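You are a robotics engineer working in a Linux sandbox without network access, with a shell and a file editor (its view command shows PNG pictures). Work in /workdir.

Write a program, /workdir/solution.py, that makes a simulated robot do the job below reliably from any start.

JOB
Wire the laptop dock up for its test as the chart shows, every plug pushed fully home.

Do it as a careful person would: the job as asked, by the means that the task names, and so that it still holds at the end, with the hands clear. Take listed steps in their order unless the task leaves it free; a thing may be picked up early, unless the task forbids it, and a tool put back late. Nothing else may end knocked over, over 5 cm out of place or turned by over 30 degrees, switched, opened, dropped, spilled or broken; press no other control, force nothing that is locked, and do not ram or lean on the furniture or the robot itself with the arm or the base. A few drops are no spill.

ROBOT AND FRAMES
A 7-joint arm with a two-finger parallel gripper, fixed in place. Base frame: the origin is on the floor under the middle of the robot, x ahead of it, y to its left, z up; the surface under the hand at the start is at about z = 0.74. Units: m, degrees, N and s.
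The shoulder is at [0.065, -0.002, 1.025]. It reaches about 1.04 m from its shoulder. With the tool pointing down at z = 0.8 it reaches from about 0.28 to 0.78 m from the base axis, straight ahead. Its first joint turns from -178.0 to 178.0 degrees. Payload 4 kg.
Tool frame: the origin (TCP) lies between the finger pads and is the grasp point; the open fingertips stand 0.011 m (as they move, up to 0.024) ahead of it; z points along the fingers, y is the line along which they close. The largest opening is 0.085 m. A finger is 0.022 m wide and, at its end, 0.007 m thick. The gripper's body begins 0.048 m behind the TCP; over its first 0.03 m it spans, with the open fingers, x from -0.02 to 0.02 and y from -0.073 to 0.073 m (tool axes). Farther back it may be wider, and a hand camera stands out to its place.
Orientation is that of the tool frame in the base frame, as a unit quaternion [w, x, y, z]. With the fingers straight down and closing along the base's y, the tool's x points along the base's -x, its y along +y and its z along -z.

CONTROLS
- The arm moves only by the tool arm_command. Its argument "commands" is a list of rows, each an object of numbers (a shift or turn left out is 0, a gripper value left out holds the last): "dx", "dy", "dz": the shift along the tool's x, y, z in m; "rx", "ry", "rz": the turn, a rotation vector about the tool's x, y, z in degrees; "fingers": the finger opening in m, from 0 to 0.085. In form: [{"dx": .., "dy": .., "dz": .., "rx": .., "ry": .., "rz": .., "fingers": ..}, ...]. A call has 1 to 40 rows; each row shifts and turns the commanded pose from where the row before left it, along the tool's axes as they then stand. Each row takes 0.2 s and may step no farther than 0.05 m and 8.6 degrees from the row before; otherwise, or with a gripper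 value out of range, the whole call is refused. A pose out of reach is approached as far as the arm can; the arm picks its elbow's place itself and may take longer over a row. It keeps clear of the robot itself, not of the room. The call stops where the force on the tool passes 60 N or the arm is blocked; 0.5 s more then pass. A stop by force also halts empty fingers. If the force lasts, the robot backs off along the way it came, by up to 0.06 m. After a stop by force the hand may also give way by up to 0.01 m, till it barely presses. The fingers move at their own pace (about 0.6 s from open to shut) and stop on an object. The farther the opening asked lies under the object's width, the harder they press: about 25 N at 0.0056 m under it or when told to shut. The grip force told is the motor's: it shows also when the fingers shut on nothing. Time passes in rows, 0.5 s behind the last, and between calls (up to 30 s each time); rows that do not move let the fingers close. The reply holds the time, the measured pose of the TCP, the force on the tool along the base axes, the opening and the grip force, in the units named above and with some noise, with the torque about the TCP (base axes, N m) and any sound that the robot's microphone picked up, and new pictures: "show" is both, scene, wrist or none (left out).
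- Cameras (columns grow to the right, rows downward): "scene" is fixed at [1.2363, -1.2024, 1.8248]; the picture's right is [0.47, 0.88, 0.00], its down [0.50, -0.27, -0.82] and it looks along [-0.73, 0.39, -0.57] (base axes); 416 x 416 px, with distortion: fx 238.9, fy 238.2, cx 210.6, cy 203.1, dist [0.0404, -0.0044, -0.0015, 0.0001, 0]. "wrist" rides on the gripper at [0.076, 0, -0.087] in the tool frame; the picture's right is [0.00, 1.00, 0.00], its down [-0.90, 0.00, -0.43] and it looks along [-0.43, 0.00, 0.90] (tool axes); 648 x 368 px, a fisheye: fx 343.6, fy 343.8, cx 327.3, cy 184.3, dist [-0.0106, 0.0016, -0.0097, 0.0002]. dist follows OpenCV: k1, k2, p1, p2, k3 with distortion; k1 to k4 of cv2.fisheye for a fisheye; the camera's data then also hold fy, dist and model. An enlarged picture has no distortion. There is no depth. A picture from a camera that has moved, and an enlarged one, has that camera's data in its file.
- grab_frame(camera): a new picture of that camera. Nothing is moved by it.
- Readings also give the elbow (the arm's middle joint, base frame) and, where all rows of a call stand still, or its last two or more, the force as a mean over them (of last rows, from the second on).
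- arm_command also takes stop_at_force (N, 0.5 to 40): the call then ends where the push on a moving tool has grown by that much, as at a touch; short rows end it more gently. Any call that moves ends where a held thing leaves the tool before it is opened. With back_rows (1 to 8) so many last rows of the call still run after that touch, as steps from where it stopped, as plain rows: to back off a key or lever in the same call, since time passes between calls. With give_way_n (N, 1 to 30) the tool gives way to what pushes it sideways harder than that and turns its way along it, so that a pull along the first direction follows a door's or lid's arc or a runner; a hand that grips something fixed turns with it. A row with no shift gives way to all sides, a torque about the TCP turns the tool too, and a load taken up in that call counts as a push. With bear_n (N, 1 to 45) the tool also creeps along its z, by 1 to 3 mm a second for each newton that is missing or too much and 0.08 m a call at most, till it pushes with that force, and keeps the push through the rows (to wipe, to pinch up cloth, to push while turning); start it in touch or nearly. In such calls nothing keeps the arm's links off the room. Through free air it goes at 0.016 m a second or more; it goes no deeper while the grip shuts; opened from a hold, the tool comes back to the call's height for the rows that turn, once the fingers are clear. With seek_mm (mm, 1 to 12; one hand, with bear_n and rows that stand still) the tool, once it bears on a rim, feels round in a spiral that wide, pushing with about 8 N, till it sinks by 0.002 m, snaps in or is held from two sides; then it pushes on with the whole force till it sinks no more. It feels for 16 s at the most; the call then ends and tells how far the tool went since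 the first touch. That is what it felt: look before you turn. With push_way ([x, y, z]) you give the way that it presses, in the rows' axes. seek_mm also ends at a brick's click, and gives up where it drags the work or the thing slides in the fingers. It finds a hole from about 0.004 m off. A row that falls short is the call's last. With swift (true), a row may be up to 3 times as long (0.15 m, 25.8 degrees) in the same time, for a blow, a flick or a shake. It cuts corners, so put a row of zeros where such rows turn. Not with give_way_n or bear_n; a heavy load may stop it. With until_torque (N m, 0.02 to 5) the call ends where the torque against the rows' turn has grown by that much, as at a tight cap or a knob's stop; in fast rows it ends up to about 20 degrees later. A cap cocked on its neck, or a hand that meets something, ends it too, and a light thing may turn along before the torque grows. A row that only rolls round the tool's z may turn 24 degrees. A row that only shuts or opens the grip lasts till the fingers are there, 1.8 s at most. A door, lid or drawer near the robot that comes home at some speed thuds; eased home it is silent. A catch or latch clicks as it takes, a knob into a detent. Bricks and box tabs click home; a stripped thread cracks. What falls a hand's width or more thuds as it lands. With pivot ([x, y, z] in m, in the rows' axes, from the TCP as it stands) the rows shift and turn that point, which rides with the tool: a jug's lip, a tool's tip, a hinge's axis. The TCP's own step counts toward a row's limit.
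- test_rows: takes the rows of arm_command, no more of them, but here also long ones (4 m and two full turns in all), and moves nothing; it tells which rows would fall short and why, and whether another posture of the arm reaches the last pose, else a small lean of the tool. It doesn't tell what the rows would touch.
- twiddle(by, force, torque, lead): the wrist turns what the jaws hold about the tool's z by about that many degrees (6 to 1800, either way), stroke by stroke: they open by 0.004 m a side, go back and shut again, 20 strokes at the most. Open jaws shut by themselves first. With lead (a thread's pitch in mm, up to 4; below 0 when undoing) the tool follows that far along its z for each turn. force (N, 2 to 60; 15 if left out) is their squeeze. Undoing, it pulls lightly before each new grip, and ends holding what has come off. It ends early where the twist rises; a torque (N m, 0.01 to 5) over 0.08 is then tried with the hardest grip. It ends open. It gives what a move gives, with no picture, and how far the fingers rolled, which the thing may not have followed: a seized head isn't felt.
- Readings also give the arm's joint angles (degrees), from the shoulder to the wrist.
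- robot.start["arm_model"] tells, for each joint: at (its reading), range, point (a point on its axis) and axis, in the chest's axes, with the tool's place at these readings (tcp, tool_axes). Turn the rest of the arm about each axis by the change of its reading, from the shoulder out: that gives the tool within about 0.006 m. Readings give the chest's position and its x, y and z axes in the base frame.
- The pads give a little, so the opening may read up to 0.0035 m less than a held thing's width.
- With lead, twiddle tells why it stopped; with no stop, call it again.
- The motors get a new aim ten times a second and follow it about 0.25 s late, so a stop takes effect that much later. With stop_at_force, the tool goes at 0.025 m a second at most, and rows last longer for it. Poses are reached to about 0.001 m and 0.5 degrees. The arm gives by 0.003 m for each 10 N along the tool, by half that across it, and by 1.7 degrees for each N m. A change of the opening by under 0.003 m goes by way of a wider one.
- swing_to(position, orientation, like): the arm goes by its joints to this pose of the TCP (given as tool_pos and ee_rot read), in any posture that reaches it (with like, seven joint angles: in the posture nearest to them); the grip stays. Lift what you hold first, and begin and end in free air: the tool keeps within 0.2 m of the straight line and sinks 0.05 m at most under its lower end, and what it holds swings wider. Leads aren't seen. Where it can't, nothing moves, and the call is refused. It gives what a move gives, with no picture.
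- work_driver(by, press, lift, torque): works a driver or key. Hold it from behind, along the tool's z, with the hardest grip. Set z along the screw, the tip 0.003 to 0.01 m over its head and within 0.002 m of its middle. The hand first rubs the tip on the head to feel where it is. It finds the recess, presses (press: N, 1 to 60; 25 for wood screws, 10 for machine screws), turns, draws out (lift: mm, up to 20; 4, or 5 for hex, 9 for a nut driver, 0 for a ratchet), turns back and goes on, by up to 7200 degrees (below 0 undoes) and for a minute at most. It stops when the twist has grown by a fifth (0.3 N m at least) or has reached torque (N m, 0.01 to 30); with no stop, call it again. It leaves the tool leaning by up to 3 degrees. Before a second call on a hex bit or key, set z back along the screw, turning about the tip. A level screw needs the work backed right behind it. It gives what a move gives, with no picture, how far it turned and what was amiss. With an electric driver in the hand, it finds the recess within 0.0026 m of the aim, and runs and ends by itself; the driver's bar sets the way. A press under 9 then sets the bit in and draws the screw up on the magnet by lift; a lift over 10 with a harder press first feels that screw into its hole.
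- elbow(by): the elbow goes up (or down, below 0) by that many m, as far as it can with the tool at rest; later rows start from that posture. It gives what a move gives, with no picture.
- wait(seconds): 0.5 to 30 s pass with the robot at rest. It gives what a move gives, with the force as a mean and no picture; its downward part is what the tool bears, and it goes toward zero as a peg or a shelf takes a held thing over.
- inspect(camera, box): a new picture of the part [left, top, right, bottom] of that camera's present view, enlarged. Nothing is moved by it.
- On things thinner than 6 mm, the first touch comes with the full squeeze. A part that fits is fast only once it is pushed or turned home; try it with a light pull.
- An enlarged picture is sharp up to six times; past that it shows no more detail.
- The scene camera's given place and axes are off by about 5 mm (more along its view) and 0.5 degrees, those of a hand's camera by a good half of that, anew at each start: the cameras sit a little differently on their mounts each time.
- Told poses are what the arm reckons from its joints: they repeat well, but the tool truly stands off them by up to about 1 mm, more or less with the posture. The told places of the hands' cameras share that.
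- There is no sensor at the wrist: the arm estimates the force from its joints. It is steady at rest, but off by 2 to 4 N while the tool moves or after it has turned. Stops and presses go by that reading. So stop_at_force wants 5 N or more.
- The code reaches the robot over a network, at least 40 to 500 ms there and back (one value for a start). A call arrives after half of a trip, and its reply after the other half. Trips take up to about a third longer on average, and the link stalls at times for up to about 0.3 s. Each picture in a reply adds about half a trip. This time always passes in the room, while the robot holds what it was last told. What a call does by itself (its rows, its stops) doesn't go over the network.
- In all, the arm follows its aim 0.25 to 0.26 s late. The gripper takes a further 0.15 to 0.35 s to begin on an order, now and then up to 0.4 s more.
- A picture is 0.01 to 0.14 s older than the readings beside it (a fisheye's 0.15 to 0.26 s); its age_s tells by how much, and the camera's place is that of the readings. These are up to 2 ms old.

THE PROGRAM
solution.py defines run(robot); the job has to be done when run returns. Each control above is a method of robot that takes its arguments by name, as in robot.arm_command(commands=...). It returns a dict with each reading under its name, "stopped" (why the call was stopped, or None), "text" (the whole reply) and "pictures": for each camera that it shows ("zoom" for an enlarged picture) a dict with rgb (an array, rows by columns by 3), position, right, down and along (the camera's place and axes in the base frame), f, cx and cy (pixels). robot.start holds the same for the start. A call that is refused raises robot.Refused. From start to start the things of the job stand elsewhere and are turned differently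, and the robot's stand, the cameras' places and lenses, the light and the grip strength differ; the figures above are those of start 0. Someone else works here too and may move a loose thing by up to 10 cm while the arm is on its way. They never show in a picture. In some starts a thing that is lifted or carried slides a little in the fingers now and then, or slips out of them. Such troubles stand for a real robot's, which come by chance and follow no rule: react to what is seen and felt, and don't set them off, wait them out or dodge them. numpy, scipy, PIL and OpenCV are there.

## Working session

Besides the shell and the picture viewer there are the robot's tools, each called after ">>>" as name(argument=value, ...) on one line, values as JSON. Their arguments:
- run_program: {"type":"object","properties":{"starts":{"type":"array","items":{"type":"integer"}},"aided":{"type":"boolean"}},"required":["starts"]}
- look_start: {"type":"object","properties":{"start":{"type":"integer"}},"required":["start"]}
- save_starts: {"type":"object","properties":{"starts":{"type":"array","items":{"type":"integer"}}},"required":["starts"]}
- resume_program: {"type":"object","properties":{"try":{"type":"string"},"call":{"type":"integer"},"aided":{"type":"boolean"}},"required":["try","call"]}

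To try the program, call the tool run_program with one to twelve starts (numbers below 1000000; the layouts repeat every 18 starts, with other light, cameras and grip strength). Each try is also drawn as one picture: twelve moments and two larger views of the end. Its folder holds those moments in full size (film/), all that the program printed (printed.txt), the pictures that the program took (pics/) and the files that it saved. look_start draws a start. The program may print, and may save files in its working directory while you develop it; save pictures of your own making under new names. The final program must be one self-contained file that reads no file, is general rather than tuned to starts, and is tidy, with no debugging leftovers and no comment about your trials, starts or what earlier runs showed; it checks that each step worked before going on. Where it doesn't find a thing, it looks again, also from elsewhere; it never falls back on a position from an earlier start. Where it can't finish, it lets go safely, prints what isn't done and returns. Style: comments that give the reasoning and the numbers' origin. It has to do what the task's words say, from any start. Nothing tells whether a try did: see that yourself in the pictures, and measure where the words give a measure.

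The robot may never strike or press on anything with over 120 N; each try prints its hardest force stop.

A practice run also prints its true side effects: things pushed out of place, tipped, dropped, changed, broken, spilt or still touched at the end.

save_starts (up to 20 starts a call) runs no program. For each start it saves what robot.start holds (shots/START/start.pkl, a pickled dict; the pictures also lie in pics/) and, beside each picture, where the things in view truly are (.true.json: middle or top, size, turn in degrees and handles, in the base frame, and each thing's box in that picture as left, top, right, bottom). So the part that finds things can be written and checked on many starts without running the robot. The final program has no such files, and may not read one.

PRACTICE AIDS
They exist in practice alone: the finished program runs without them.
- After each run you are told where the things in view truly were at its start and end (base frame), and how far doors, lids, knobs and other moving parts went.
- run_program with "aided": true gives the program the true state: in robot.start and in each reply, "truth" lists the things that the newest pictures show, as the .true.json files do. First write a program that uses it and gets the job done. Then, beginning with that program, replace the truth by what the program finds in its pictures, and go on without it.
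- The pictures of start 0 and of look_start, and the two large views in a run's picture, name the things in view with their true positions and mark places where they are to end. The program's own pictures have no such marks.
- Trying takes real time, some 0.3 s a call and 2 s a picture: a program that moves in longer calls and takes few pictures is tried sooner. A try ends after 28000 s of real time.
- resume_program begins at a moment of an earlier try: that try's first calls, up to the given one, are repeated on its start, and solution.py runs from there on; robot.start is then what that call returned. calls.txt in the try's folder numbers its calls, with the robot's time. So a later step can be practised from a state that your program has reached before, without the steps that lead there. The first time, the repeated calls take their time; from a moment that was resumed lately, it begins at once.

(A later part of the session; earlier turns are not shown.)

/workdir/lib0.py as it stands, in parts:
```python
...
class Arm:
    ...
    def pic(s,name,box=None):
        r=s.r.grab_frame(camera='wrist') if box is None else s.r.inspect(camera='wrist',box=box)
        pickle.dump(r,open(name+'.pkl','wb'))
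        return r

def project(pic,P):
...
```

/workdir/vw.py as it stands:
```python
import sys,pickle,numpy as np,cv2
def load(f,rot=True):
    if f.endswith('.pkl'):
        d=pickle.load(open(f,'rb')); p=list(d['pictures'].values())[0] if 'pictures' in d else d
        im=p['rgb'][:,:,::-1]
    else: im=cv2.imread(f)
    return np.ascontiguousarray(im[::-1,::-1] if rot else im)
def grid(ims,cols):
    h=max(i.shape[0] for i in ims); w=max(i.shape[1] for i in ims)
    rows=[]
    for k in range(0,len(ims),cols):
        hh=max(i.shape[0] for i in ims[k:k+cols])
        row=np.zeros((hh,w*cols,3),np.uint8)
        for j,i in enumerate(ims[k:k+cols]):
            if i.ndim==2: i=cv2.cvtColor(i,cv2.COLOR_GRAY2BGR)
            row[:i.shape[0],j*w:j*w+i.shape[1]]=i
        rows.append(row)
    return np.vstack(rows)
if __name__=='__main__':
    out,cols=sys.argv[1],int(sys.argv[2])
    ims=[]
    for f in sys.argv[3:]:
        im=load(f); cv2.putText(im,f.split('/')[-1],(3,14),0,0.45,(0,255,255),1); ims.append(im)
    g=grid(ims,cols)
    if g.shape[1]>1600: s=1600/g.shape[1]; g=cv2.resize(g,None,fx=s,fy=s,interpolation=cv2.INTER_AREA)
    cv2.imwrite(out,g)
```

View /workdir/v/a.png

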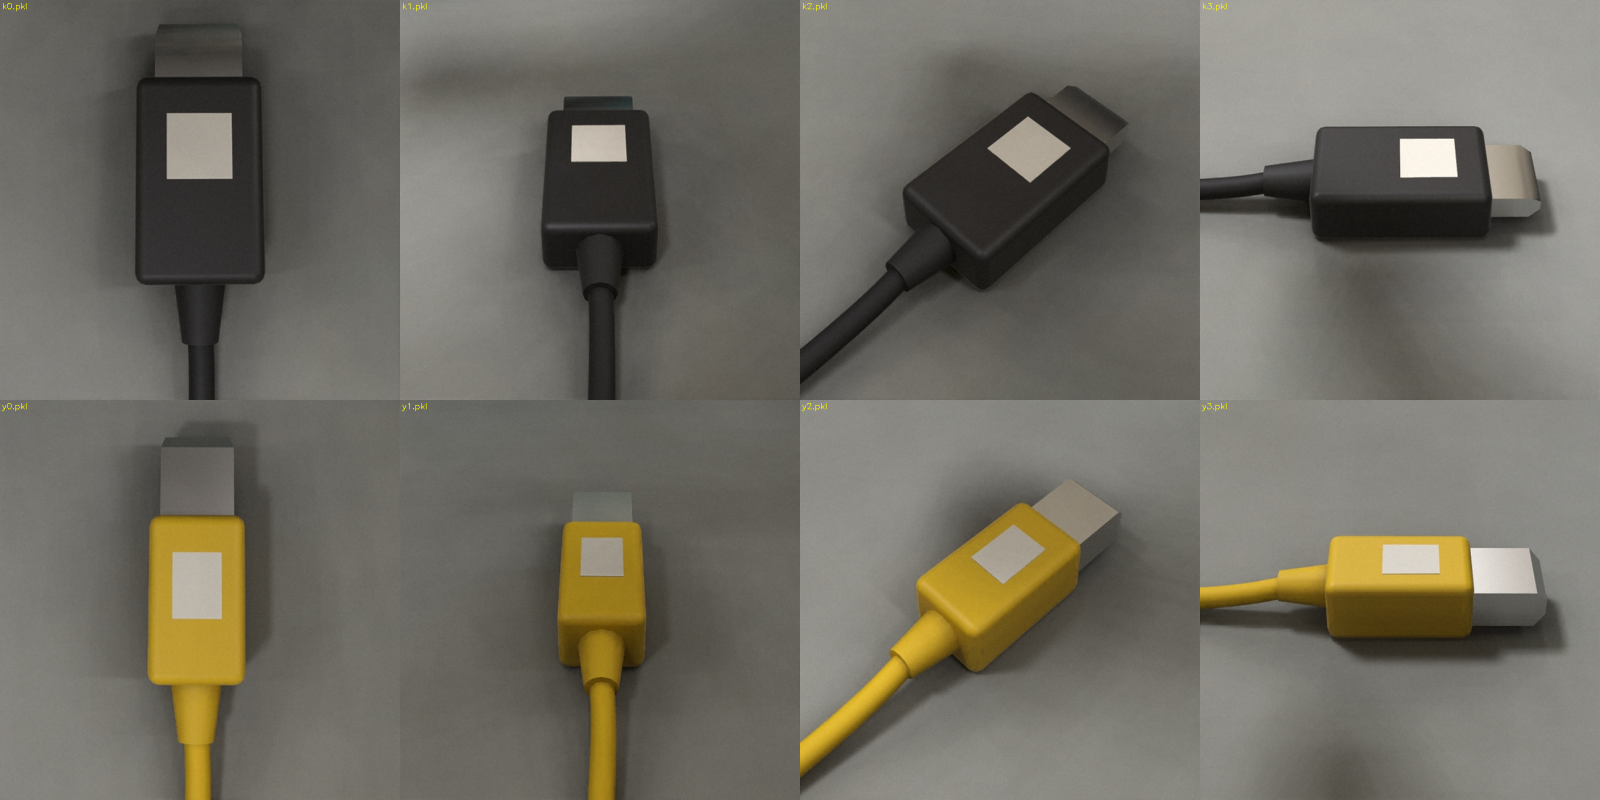

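View /workdir/v/b.png

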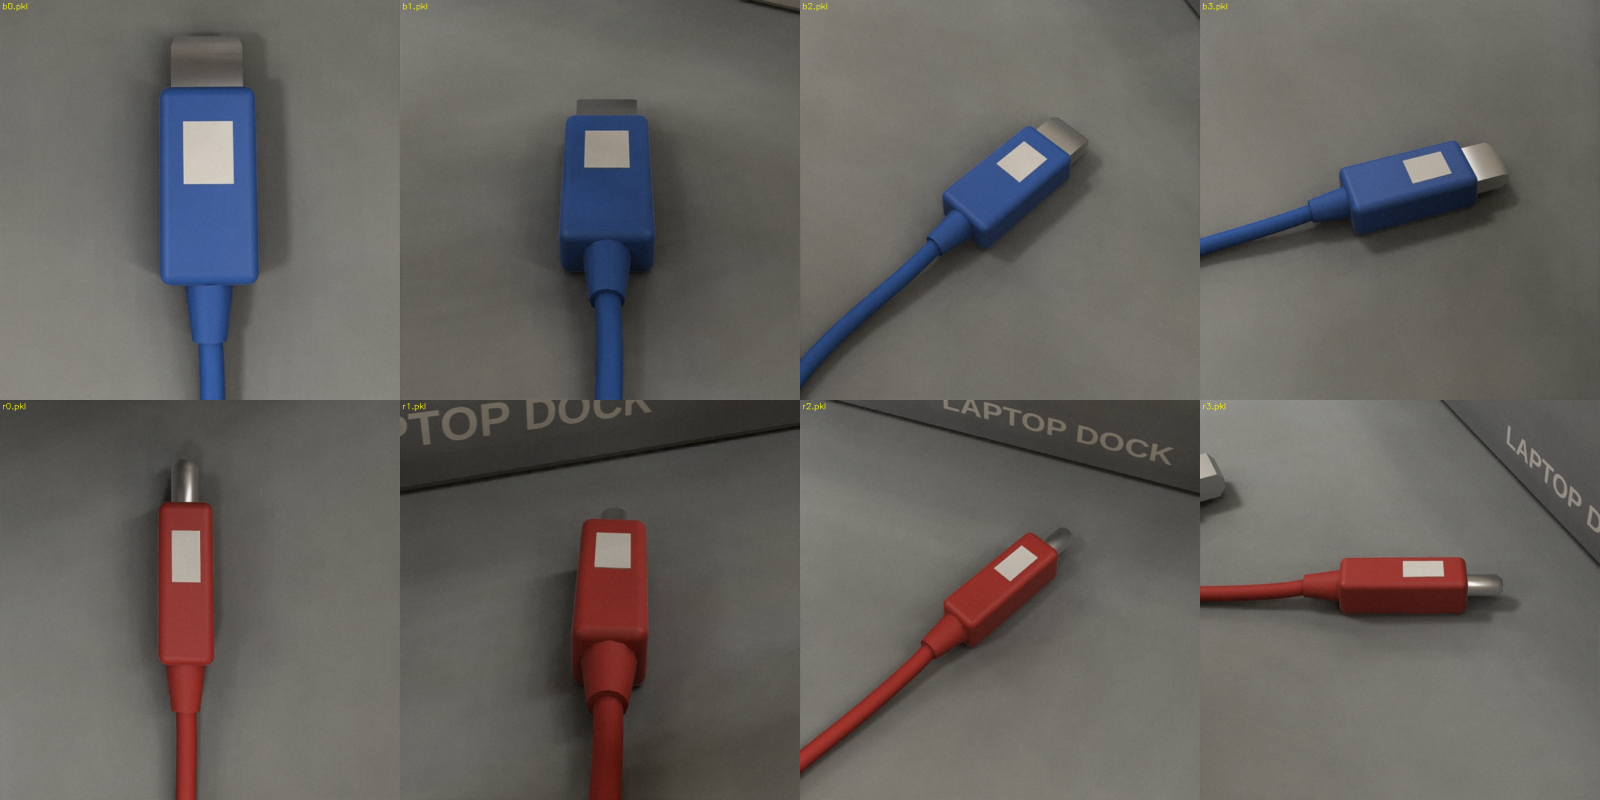

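```bash
cd /workdir; head -42 runs/004_start0/printed.txt | cut -c1-200; cat > meas.py <<'E'
from lib0 import *
import vw
plugs={'y':([0.079,0.484,0.753],91),'k':([-0.059,0.484,0.751],79),'b':([0.348,0.511,0.750],115),'r':([0.218,0.539,0.751],65)}
ims=[]
for n,(P,h) in plugs.items():
  for j in (0,3):
    d=pickle.load(open(f'runs/004_start0/{n}{j}.pkl','rb')); pic=d['pictures']['zoom']
    f=np.array([np.cos(np.radians(h)),np.sin(np.radians(h)),0]); l=np.cross([0,0,1],f)
    u,v=np.meshgrid(np.arange(-350,350)*1e-4,np.arange(-170,170)*1e-4)
    uv=project(pic,P+u[...,None]*f-v[...,None]*l).astype(np.float32)
    im=cv2.remap(pic['rgb'][:,:,::-1].copy(),uv[...,0],uv[...,1],cv2.INTER_LINEAR)
    ims.append(im)
cv2.imwrite('v/a.png',vw.grid(ims,2))
print(d.keys(), d['text'])
E
python3 meas.py
```

```text
[ 116.16972673   44.36696603   83.84324393   87.08013104  -52.5737085
   82.44853045 -121.88431129] 0.00014984976846307287
swing time_s: 8.8
tool_pos: [0.1998, 0.5002, 1.0001]
ee_rot: [0.062, -0.704, 0.705, 0.063]
contact_force: [-2.6, -1.5, 1.2]
wrist_torque: [-0.1, -0.51, -0.24]
gripper_width: 0.0851
finger_force: 0.0
joint angles: [115.8, 42.8, 81.5, 87.1, -50.8, 80.8, -123.1]
elbow: [-0.057, 0.2661, 1.3289]
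chest position: [0.0, -0.0001, 1.025]
chest axes: [[1.0, 0.0, 0.0], [0.0, 1.0, 0.0], [0.0, 0.0, 1.0]]
go [0.2  0.5  0.92] [0.2011, 0.4995, 0.9202] None [114.5, 47.9, 76.8, 95.4, -57.2, 71.9, -116.9]
go [0.0781 0.5339 0.92  ] [0.0784, 0.5338, 0.9196] None [114.2, 60.9, 71.6, 60.2, -47.9, 102.5, -147.1]
go [0.0781 0.5339 0.7823] [0.0778, 0.5339, 0.782] None [115.2, 71.3, 67.7, 68.2, -54.8, 89.7, -143.7]
go [0.0778 0.5339 0.92  ] [0.0782, 0.5336, 0.9193] None [114.0, 61.0, 71.4, 60.0, -47.9, 102.8, -147.1]
go [0.0791 0.4794 0.92  ] [0.0801, 0.4789, 0.9193] None [141.0, 38.0, 82.5, 124.6, -80.3, 47.9, -100.5]
go [0.0791 0.4794 0.821 ] [0.0794, 0.4795, 0.8216] None [131.6, 50.8, 70.0, 130.3, -105.3, 50.7, -80.8]
go [0.0794 0.4795 0.92  ] [0.0797, 0.4796, 0.9195] None [141.1, 38.4, 82.9, 124.5, -80.3, 48.4, -100.7]
go [0.0687 0.4939 0.92  ] [0.0688, 0.4933, 0.9195] None [122.0, 40.5, 70.3, 104.7, -63.4, 70.5, -73.0]
go [0.0687 0.4939 0.8125] [0.0692, 0.4942, 0.8119] None [116.4, 50.7, 61.1, 110.8, -77.6, 63.3, -59.8]
go [0.0692 0.4942 0.92  ] [0.0683, 0.4937, 0.9201] None [122.1, 40.5, 70.4, 104.7, -63.4, 70.4, -73.2]
go [0.0836 0.4841 0.92  ] [0.0834, 0.484, 0.92] None [98.9, 45.3, 52.1, 87.1, -55.9, 90.7, -34.8]
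go [0.0836 0.4841 0.821 ] [0.083, 0.484, 0.8208] None [97.5, 54.5, 49.0, 91.7, -62.7, 83.2, -26.2]
go [0.083 0.484 0.92 ] [0.083, 0.4834, 0.9207] None [99.4, 45.5, 53.0, 87.2, -56.2, 91.2, -34.6]
go [-0.0495  0.533   0.92  ] [-0.0495, 0.5329, 0.9192] None [124.4, 63.2, 75.4, 58.3, -56.7, 107.4, -169.7]
go [-0.0495  0.533   0.7813] [-0.049, 0.5337, 0.7806] None [125.7, 73.8, 71.8, 66.5, -63.5, 95.3, -165.0]
go [-0.049   0.5337  0.92  ] [-0.0482, 0.5318, 0.9194] None [124.5, 63.3, 76.2, 58.8, -57.3, 107.7, -168.9]
go [-0.0599  0.4795  0.92  ] [-0.0593, 0.4786, 0.92] None [167.5, 56.4, 96.3, 119.2, -75.7, 53.8, -143.1]
go [-0.0599  0.4795  0.82  ] [-0.0596, 0.479, 0.82] None [162.7, 65.4, 83.6, 124.6, -96.2, 49.1, -131.2]
go [-0.0596  0.479   0.92  ] [-0.0596, 0.4783, 0.9196] None [167.6, 56.2, 96.0, 119.1, -75.4, 53.4, -143.4]
go [-0.067   0.4958  0.92  ] [-0.0668, 0.4951, 0.9199] None [147.3, 45.2, 80.1, 107.2, -68.3, 66.1, -99.8]
go [-0.067   0.4958  0.8115] [-0.0652, 0.4952, 0.8107] None [141.7, 55.2, 69.9, 113.8, -85.1, 59.9, -86.2]
go [-0.0652  0.4952  0.92  ] [-0.0664, 0.4943, 0.9204] None [147.5, 45.2, 80.6, 107.4, -68.5, 66.2, -99.8]
go [-0.0545  0.4831  0.92  ] [-0.0553, 0.4832, 0.9206] None [123.6, 42.4, 62.7, 100.8, -67.3, 81.4, -49.9]
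go [-0.0545  0.4831  0.82  ] [-0.0551, 0.4827, 0.82] None [119.7, 52.3, 56.1, 105.6, -77.1, 75.8, -38.9]
go [-0.0551  0.4827  0.92  ] [-0.0555, 0.483, 0.9212] None [123.6, 42.3, 62.6, 100.6, -67.0, 81.4, -50.3]
go [0.2391 0.5842 0.92  ] [0.2387, 0.5841, 0.9201] None [84.4, 70.1, 75.8, 27.2, -66.3, 116.4, -171.8]
go [0.2391 0.5842 0.7813] [0.2273, 0.5899, 0.8158] None [89.3, 75.9, 73.5, 41.9, -68.1, 104.2, -162.3]
go [0.2273 0.5899 0.92  ] [0.2329, 0.5901, 0.8861] None [86.3, 72.2, 75.1, 30.8, -65.9, 112.6, -170.6]
go [0.2161 0.5348 0.92  ] [0.22, 0.5347, 0.8873] None [126.8, 63.3, 91.0, 110.5, -85.1, 59.8, -126.8]
dict_keys(['stopped', 'text', '4.01 times; it has an f, cx and cy of its own', 'truth', 'pictures']) 4.01 times; it has an f, cx and cy of its own
```

View /workdir/v/a.png

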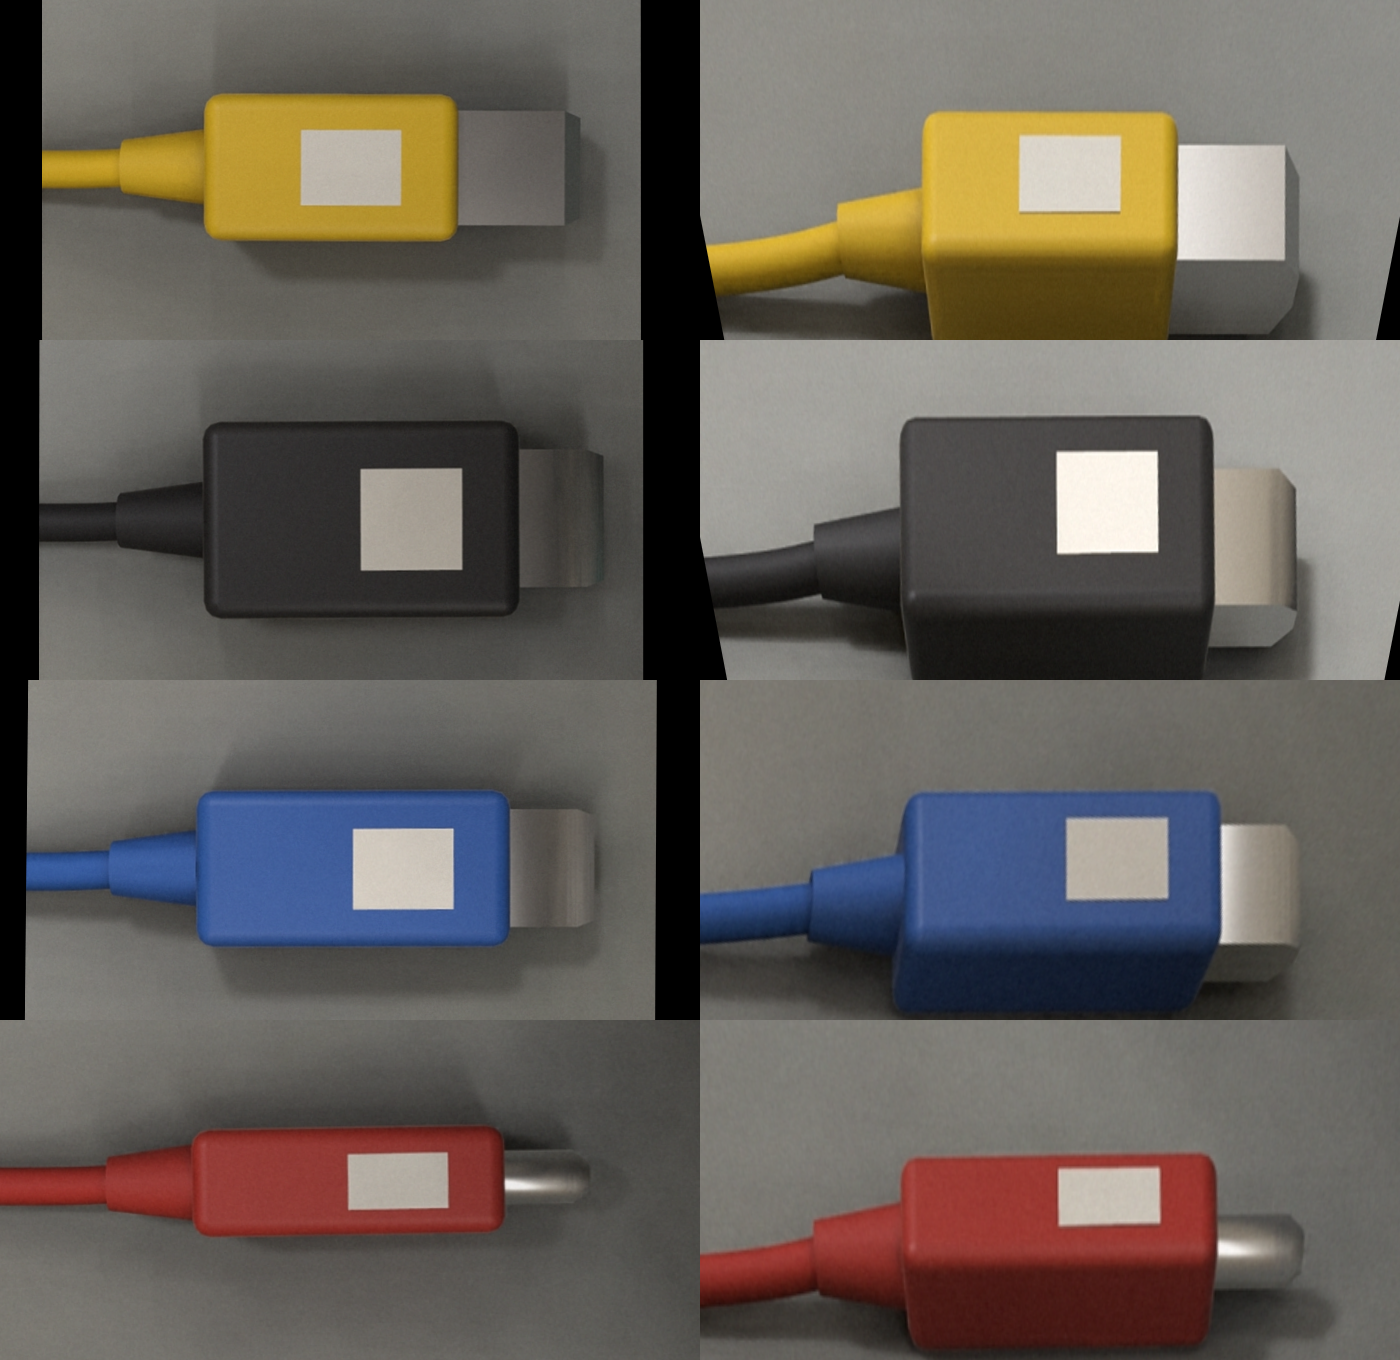

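```bash
cd /workdir; cat > meas2.py <<'E'
from lib0 import *
import vw
from scipy.optimize import least_squares
pics=[pickle.load(open(f'runs/003_start0/d{j}.pkl','rb'))['pictures']['wrist'] for j in range(5)]
obs={'mon':{0:(233,185),1:(717-648,186)},'s1':{0:(403,184),1:(840-648,186),2:(48,554-368)},'s2':{0:(479,183),1:(921-648,186),2:(95,554-368)},
'net':{0:(563,183),1:(1046-648,185),2:(189,554-368),3:(694-648,554-368)},'vid':{1:(1114-648,185),2:(261,554-368),3:(735-648,554-368)},'pow':{1:(1172-648,184),2:(337,553-368),3:(786-648,554-368)},
'dat':{1:(1218-648,184),2:(412,553-368),3:(849-648,553-368),4:(79,922-736)},'disk':{2:(535,552-368),3:(1001-648,552-368),4:(190,922-736)},'12':{3:(1147-648,551-368),4:(348,921-736),2:(618,551-368)},'19':{3:(1208-648,551-368),4:(437,920-736)}}
for n,o in obs.items():
    f=lambda P:np.concatenate([project(pics[j],P)[0]-(647-u,367-v) for j,(u,v) in o.items()])
    r=least_squares(f,[0.2,0.6,0.78]); print(n,r.x.round(4),np.abs(r.fun).max().round(2))
ims=[]
for j,x0 in enumerate([-0.1,0.03,0.12,0.28,0.35]):
    u,v=np.meshgrid(x0+np.arange(0,0.22,0.0003),0.85-np.arange(0,0.12,0.0003))
    uv=project(pics[j],np.stack([u,u*0+0.606,v],-1)).astype(np.float32)
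    ims.append(cv2.remap(pics[j]['rgb'][:,:,::-1].copy(),uv[...,0],uv[...,1],cv2.INTER_CUBIC))
cv2.imwrite('v/a.png',vw.grid(ims,2))
E
python3 meas2.py
```

```text
mon [-0.0826  0.5888  0.7816] 0.18
s1 [0.0202 0.5908 0.7806] 0.79
s2 [0.0721 0.5908 0.7807] 0.92
net [0.1474 0.5917 0.7801] 0.66
vid [0.1938 0.5922 0.7796] 1.07
pow [0.2398 0.5919 0.7801] 0.95
dat [0.2857 0.5914 0.7801] 1.54
disk [0.3788 0.59   0.7807] 1.61
12 [0.4761 0.5903 0.7808] 1.4
19 [0.5313 0.59   0.7808] 0.64
```

View /workdir/v/a.png

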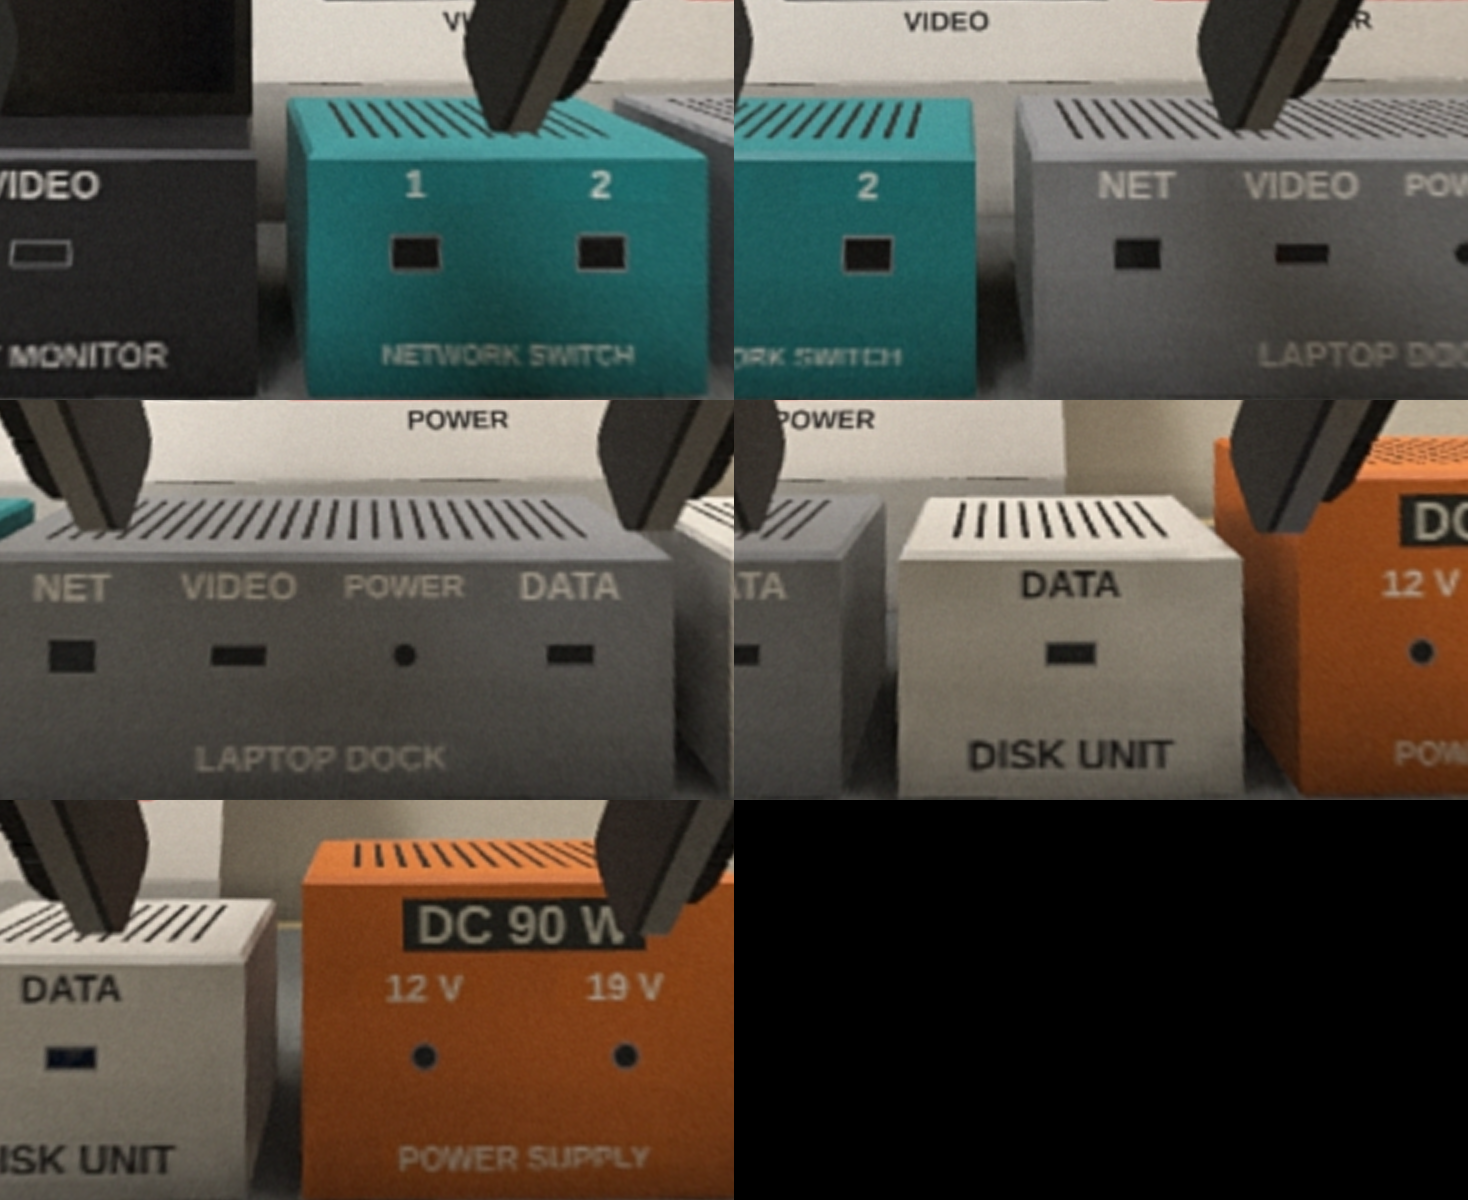

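```bash
cd /workdir; mkdir -p src; cat > src/a_geom.py <<'E'
import cv2
import numpy as np
from scipy import ndimage
from scipy.optimize import least_squares
from scipy.spatial.transform import Rotation

UP = np.array([0.0, 0.0, 1.0])


class Trouble(Exception):
    """A step did not work; the text says which."""


# ---------------------------------------------------------------- geometry

def turn(rotvec_deg):
    return Rotation.from_rotvec(rotvec_deg, degrees=True).as_matrix()


def rotvec(matrix):
    return Rotation.from_matrix(matrix).as_rotvec(degrees=True)


def unit(v):
    return v / (np.linalg.norm(v, axis=-1, keepdims=True) + 1e-12)


def level(heading):
    """The level unit vector with that heading."""
    return np.array([np.cos(np.radians(heading)), np.sin(np.radians(heading)), 0.0])


def heading_of(v):
    return np.degrees(np.arctan2(v[1], v[0]))


def wrap(angle):
    return (angle + 180.0) % 360.0 - 180.0


class Pose:
    """A frame: its origin p and its axes, the columns of R."""

    def __init__(self, p, R):
        self.p, self.R = np.array(p, float), np.array(R, float)

    def __mul__(self, other):
        return Pose(self.p + self.R @ other.p, self.R @ other.R)

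    def inverse(self):
        return Pose(-self.R.T @ self.p, self.R.T)

    def out(self, points):
        """Points given in this frame, in the frame round it."""
        return np.asarray(points) @ self.R.T + self.p

    def into(self, points):
        return (np.asarray(points) - self.p) @ self.R

    def shifted(self, by):
        return Pose(self.p + by, self.R)

    def toward(self, other, share):
        return Pose(self.p + share * (other.p - self.p),
                    self.R @ turn(share * rotvec(self.R.T @ other.R)))

    def gap(self, other):
        """Distance (m) and angle (degrees) to another pose."""
        return np.linalg.norm(other.p - self.p), np.linalg.norm(rotvec(self.R.T @ other.R))


def tool_axes(heading, lean):
    """Fingers down and leaning toward the heading, the camera behind them."""
    ahead, s, c = level(heading), np.sin(np.radians(lean)), np.cos(np.radians(lean))
    x, z = -ahead * c - UP * s, ahead * s - UP * c
    return np.column_stack([x, np.cross(z, x), z])


def tool_pose(reply):
    w, x, y, z = reply["ee_rot"]
    return Pose(reply["tool_pos"], Rotation.from_quat([x, y, z, w]).as_matrix())


def camera_pose(picture):
    axes = np.column_stack([picture["right"], picture["down"], picture["along"]])
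    return Pose(picture["position"], Rotation.from_matrix(axes).as_matrix())


E
cat > src/c_arm0.py <<'E'
class View:
    def __init__(self, picture, mount_error=None):
        self.rgb = picture["rgb"]
        self.told = camera_pose(picture)
        self.pose = self.told if mount_error is None else self.told * mount_error
        self.focal = np.array([picture["f"], picture.get("fy", picture["f"])])
        self.centre = np.array([picture["cx"], picture["cy"]])
        self.fisheye = np.array(picture["dist"]) if picture.get("model") == "fisheye" else None

    def _bent(self, angle):
        return angle * np.polyval([*self.fisheye[::-1], 1.0], angle ** 2)

    def pixels(self, points):
        c = self.pose.into(points)
        if self.fisheye is None:
            return c[..., :2] / np.maximum(c[..., 2:], 1e-6) * self.focal + self.centre
        r = np.hypot(c[..., 0], c[..., 1]) + 1e-12
        angle = np.minimum(np.arctan2(r, c[..., 2]), 1.4)
        return c[..., :2] * (self._bent(angle) / r)[..., None] * self.focal + self.centre

    def rays(self, pixels):
        xy = (np.asarray(pixels, float) - self.centre) / self.focal
        if self.fisheye is not None:
            r = np.linalg.norm(xy, axis=-1, keepdims=True) + 1e-12
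            angles = np.linspace(0.0, 1.4, 1400)
            xy = xy / r * np.tan(np.interp(r, self._bent(angles), angles))
        return unit(np.concatenate([xy, np.ones_like(xy[..., :1])], -1)) @ self.pose.R.T

    def on_plane(self, pixels, point, normal=UP):
        rays = self.rays(pixels)
        return self.pose.p + rays * ((point - self.pose.p) @ normal / (rays @ normal))[..., None]

    def sample(self, points):
        uv = self.pixels(points).astype(np.float32)
        return cv2.remap(self.rgb, uv[..., 0], uv[..., 1], cv2.INTER_LINEAR)


class Kinematics:
    """The arm's own joint model, used to choose postures."""

    def __init__(self, start):
        model = start["arm_model"]
        self.chest = Pose(start["chest position"], np.array(start["chest axes"]).T)
        self.zero, self.range = np.array(model["at"]), np.array(model["range"])
        self.points, self.axes = np.array(model["point"]), unit(np.array(model["axis"]))
        self.tool = Pose(model["tcp"], np.array(model["tool_axes"]).T)
        self.shoulder = self.chest.out(self.points[1])

    def forward(self, joints):
        """The tool's pose, and a point and the axis of each joint."""
        frame, points, axes = self.chest, [], []
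        for R, point, axis in zip(turn(self.axes * (joints - self.zero)[:, None]),
                                  self.points, self.axes):
            points.append(frame.out(point))
            axes.append(frame.R @ axis)
            frame = frame * Pose(point - R @ point, R)
        return frame * self.tool, np.array(points), np.array(axes)

    def follow(self, joints, pose):
        """The joints that reach a pose by the least motion, or None."""
        joints = np.array(joints, float)
        for _ in range(60):
            tool, points, axes = self.forward(joints)
            error = np.r_[pose.p - tool.p, np.radians(rotvec(pose.R @ tool.R.T))]
            if np.linalg.norm(error) < 5e-4:
                return joints
            J = np.vstack([np.cross(axes, tool.p - points).T, axes.T])
            step = np.degrees(J.T @ np.linalg.solve(J @ J.T + 1e-5 * np.eye(6), error))
            joints += step * min(1.0, 12.0 / np.abs(step).max())
        return None

    def room(self, joints, poses):
        """How many degrees stay to the nearest joint limit on the way through poses."""
        least = 90.0
        for pose in poses:
            joints = self.follow(joints, pose)
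            if joints is None:
                return -90.0
            elbow_rise = self.forward(joints)[1][3][2] - self.shoulder[2]
            least = min(least, (joints - self.range[:, 0]).min(), (self.range[:, 1] - joints).min(),
                        200.0 * elbow_rise)
        return least

    def postures(self, poses):
        """Postures for the first of these poses, the one with most room for the rest first."""
        bearing = heading_of(poses[0].p - self.shoulder)
        found = []
        for side in (1, -1):
            for out in (0.0, 0.5, 0.8, 1.0, 1.2, 1.4):
                seed = np.array([bearing + side * 45 * out, 20 + 28 * out ** 2, side * 80 * out,
                                 90, -side * 55 * out, 80, 0])
                seed[6] = wrap(180 + heading_of(-poses[0].R[:, 0]) - bearing + side * 45 * out)
                joints = self.follow(seed, poses[0])
                if joints is not None:
                    joints = wrap(joints)
                    found.append((self.room(joints, poses), joints))
        return [joints for room, joints in sorted(found, key=lambda f: -f[0]) if room > 2]


class Arm:
    def __init__(self, robot):
        self.robot, self.reply = robot, robot.start
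        self.kinematics = Kinematics(robot.start)
        self.lens = robot.start["pictures"]["wrist"]
        self.mount = self.pose.inverse() * camera_pose(self.lens)
        self.mount_error = Pose(np.zeros(3), np.eye(3))

    @property
    def pose(self):
        return tool_pose(self.reply)

    def rows(self, poses, step=0.04, start=None):
        rows, at = [], start or self.pose
        for pose in poses:
            far, angle = at.gap(pose)
            n = max(1, int(np.ceil(max(far / step, angle / min(8.0, step * 400)))))
            way = [at.toward(pose, k / n) for k in range(n + 1)]
            for a, b in zip(way, way[1:]):
                d = a.inverse() * b
                rows.append(dict(zip(("dx", "dy", "dz", "rx", "ry", "rz"),
                                     map(float, np.r_[d.p, rotvec(d.R)]))))
            at = pose
        return rows

    def move(self, *poses, step=0.04, fingers=None, rest=0, **options):
        rows = self.rows(poses, step) + [{"dx": 0.0} for _ in range(rest)]
        if fingers is not None:
            rows[0]["fingers"] = float(fingers)
        for k in range(0, len(rows), 40):
            self.reply = self.robot.arm_command(commands=rows[k:k + 40], **options)
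            if self.reply["stopped"]:
                break
        return self.reply

    def fingers(self, opening):
        self.reply = self.robot.arm_command(commands=[{"fingers": float(opening)}, {"dx": 0.0}, {"dx": 0.0}])
        return self.reply["gripper_width"]

    def swing(self, *poses):
        x, y, z, w = Rotation.from_matrix(poses[0].R).as_quat()
        for joints in self.kinematics.postures(poses):
            try:
                self.reply = self.robot.swing_to(position=poses[0].p.tolist(), like=joints.tolist(),
                                                 orientation=[float(v) for v in (w, x, y, z)])
                return
            except self.robot.Refused as e:
                print("refused", e)
        raise Trouble("the arm finds no posture")

    def looking_at(self, point, heading, lean, distance, off=0.0):
        R = tool_axes(heading, lean)
        sight = turn([0, off, 0]) @ self.mount.R[:, 2]
        return Pose(point - R @ (self.mount.p + distance * sight), R)

    def look(self):
        return View(self.robot.grab_frame(camera="wrist")["pictures"]["wrist"], self.mount_error)

    def zoom(self, point, radius):
        view = View(self.lens)
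        view.pose = self.pose * self.mount * self.mount_error
        size = np.array(view.rgb.shape[1::-1])
        half = view.focal[0] * radius / np.linalg.norm(point - view.pose.p)
        half = int(np.clip(half, size[0] / 12, size[1] / 2 - 1))
        middle = np.clip(np.round(view.pixels(point)), half, size - half)
        box = [int(v) for v in (*(middle - half), *(middle + half))]
        return View(self.robot.inspect(camera="wrist", box=box)["pictures"]["zoom"], self.mount_error)

E
cat > dev_tail.py <<'E'


# ======== development recorder (not part of the final program)
import pickle as _pickle, traceback as _tb, time as _time
class _Rec:
    def __init__(self, robot):
        self._r = robot; self.start = robot.start; self.Refused = robot.Refused; self.n = 0
        self.log = open("log.txt", "w")
        _pickle.dump(robot.start, open("c000.pkl", "wb"))
    def __getattr__(self, name):
        def call(**k):
            try:
                r = getattr(self._r, name)(**k)
            except self.Refused as e:
                self.log.write(f"-- {name} REFUSED {e}\n"); raise
            self.n += 1
            if r.get("pictures"):
                _pickle.dump(r, open(f"c{self.n:03d}.pkl", "wb"))
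            opt = {a: b for a, b in k.items() if a not in ("commands", "like", "orientation", "position")}
            t = "; ".join(l for l in r["text"].split("\n") if not l.startswith(("chest", "elbow")))
            self.log.write(f"{self.n} {name} rows={len(k.get('commands', []))} {opt} :: {t}\n"); self.log.flush()
            return r
        return call
_run = run
_REC = [None]
def dbg(*a):
    with np.printoptions(precision=4, suppress=True, linewidth=200):
        s = " ".join(str(round(float(x), 4)) if isinstance(x, (float, np.floating)) else str(x) for x in a)
    if _REC[0] is None: print(s); return
    _REC[0].log.write(f"# [{_REC[0].n}] " + s + "\n"); _REC[0].log.flush()
def run(robot):
    _REC[0] = _Rec(robot); t0 = _time.time()
    try:
        _run(_REC[0])
    finally:
        dbg("real seconds", _time.time() - t0, "cpu", _time.process_time())
E
cat > exp1.py <<'E'
def blobs(view, lo, hi):
    hsv = cv2.cvtColor(cv2.GaussianBlur(view.rgb,(0,0),1), cv2.COLOR_RGB2HSV)
    m = cv2.morphologyEx(cv2.inRange(hsv, lo, hi), cv2.MORPH_CLOSE, np.ones((5,5),np.uint8))
    n, lab, st, cen = cv2.connectedComponentsWithStats(m)
    out=[]
    for k in range(1,n):
        if view.rays(cen[k])[2] > -0.3: continue
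        P=view.on_plane(cen[k], np.array([0,0,0.8])); d=np.linalg.norm(P-view.pose.p)
        area=st[k,4]*(d/view.focal[0])**2
        if 0.004<area<0.025: out.append(P)
    return out
def run(robot):
    arm=Arm(robot); sh=arm.kinematics.shoulder
    b0=heading_of(arm.pose.p-sh); T=[];O=[]; pair=None
    for d in (0,40,-40,80,-80):
        b=b0+d
        arm.swing(Pose(sh+0.40*level(b)+0.08*UP, tool_axes(b,15)))
        v=arm.look()
        T+=blobs(v,(75,110,50),(98,255,255)); O+=blobs(v,(7,185,110),(19,255,255))
        dbg(T,O)
        c=[(abs(np.linalg.norm(t-o)-0.457),t,o) for t in T for o in O]
        c=[x for x in c if x[0]<0.05]
        if c: pair=min(c,key=lambda x:x[0]); break
    _,t,o=pair
    h=heading_of(o-t)+90; mid=t+(o-t)*0.37-0.03*level(h); mid[2]=0.78
    dbg('row',h,mid)
    p1=arm.looking_at(mid,h,15,0.40,-3); p2=arm.looking_at(mid+0.18*level(h)+0.14*UP,h,45,0.42,5); p3=arm.looking_at(mid,h,35,0.28,0)
    arm.swing(p1,p2,p3); arm.look()
    arm.move(p2); arm.zoom(mid+0.18*level(h)+0.14*UP,0.3)
    arm.move(p3); arm.look()
E
cat src/a_geom.py src/c_arm0.py exp1.py dev_tail.py > solution.py
```

```text
(no output)
```

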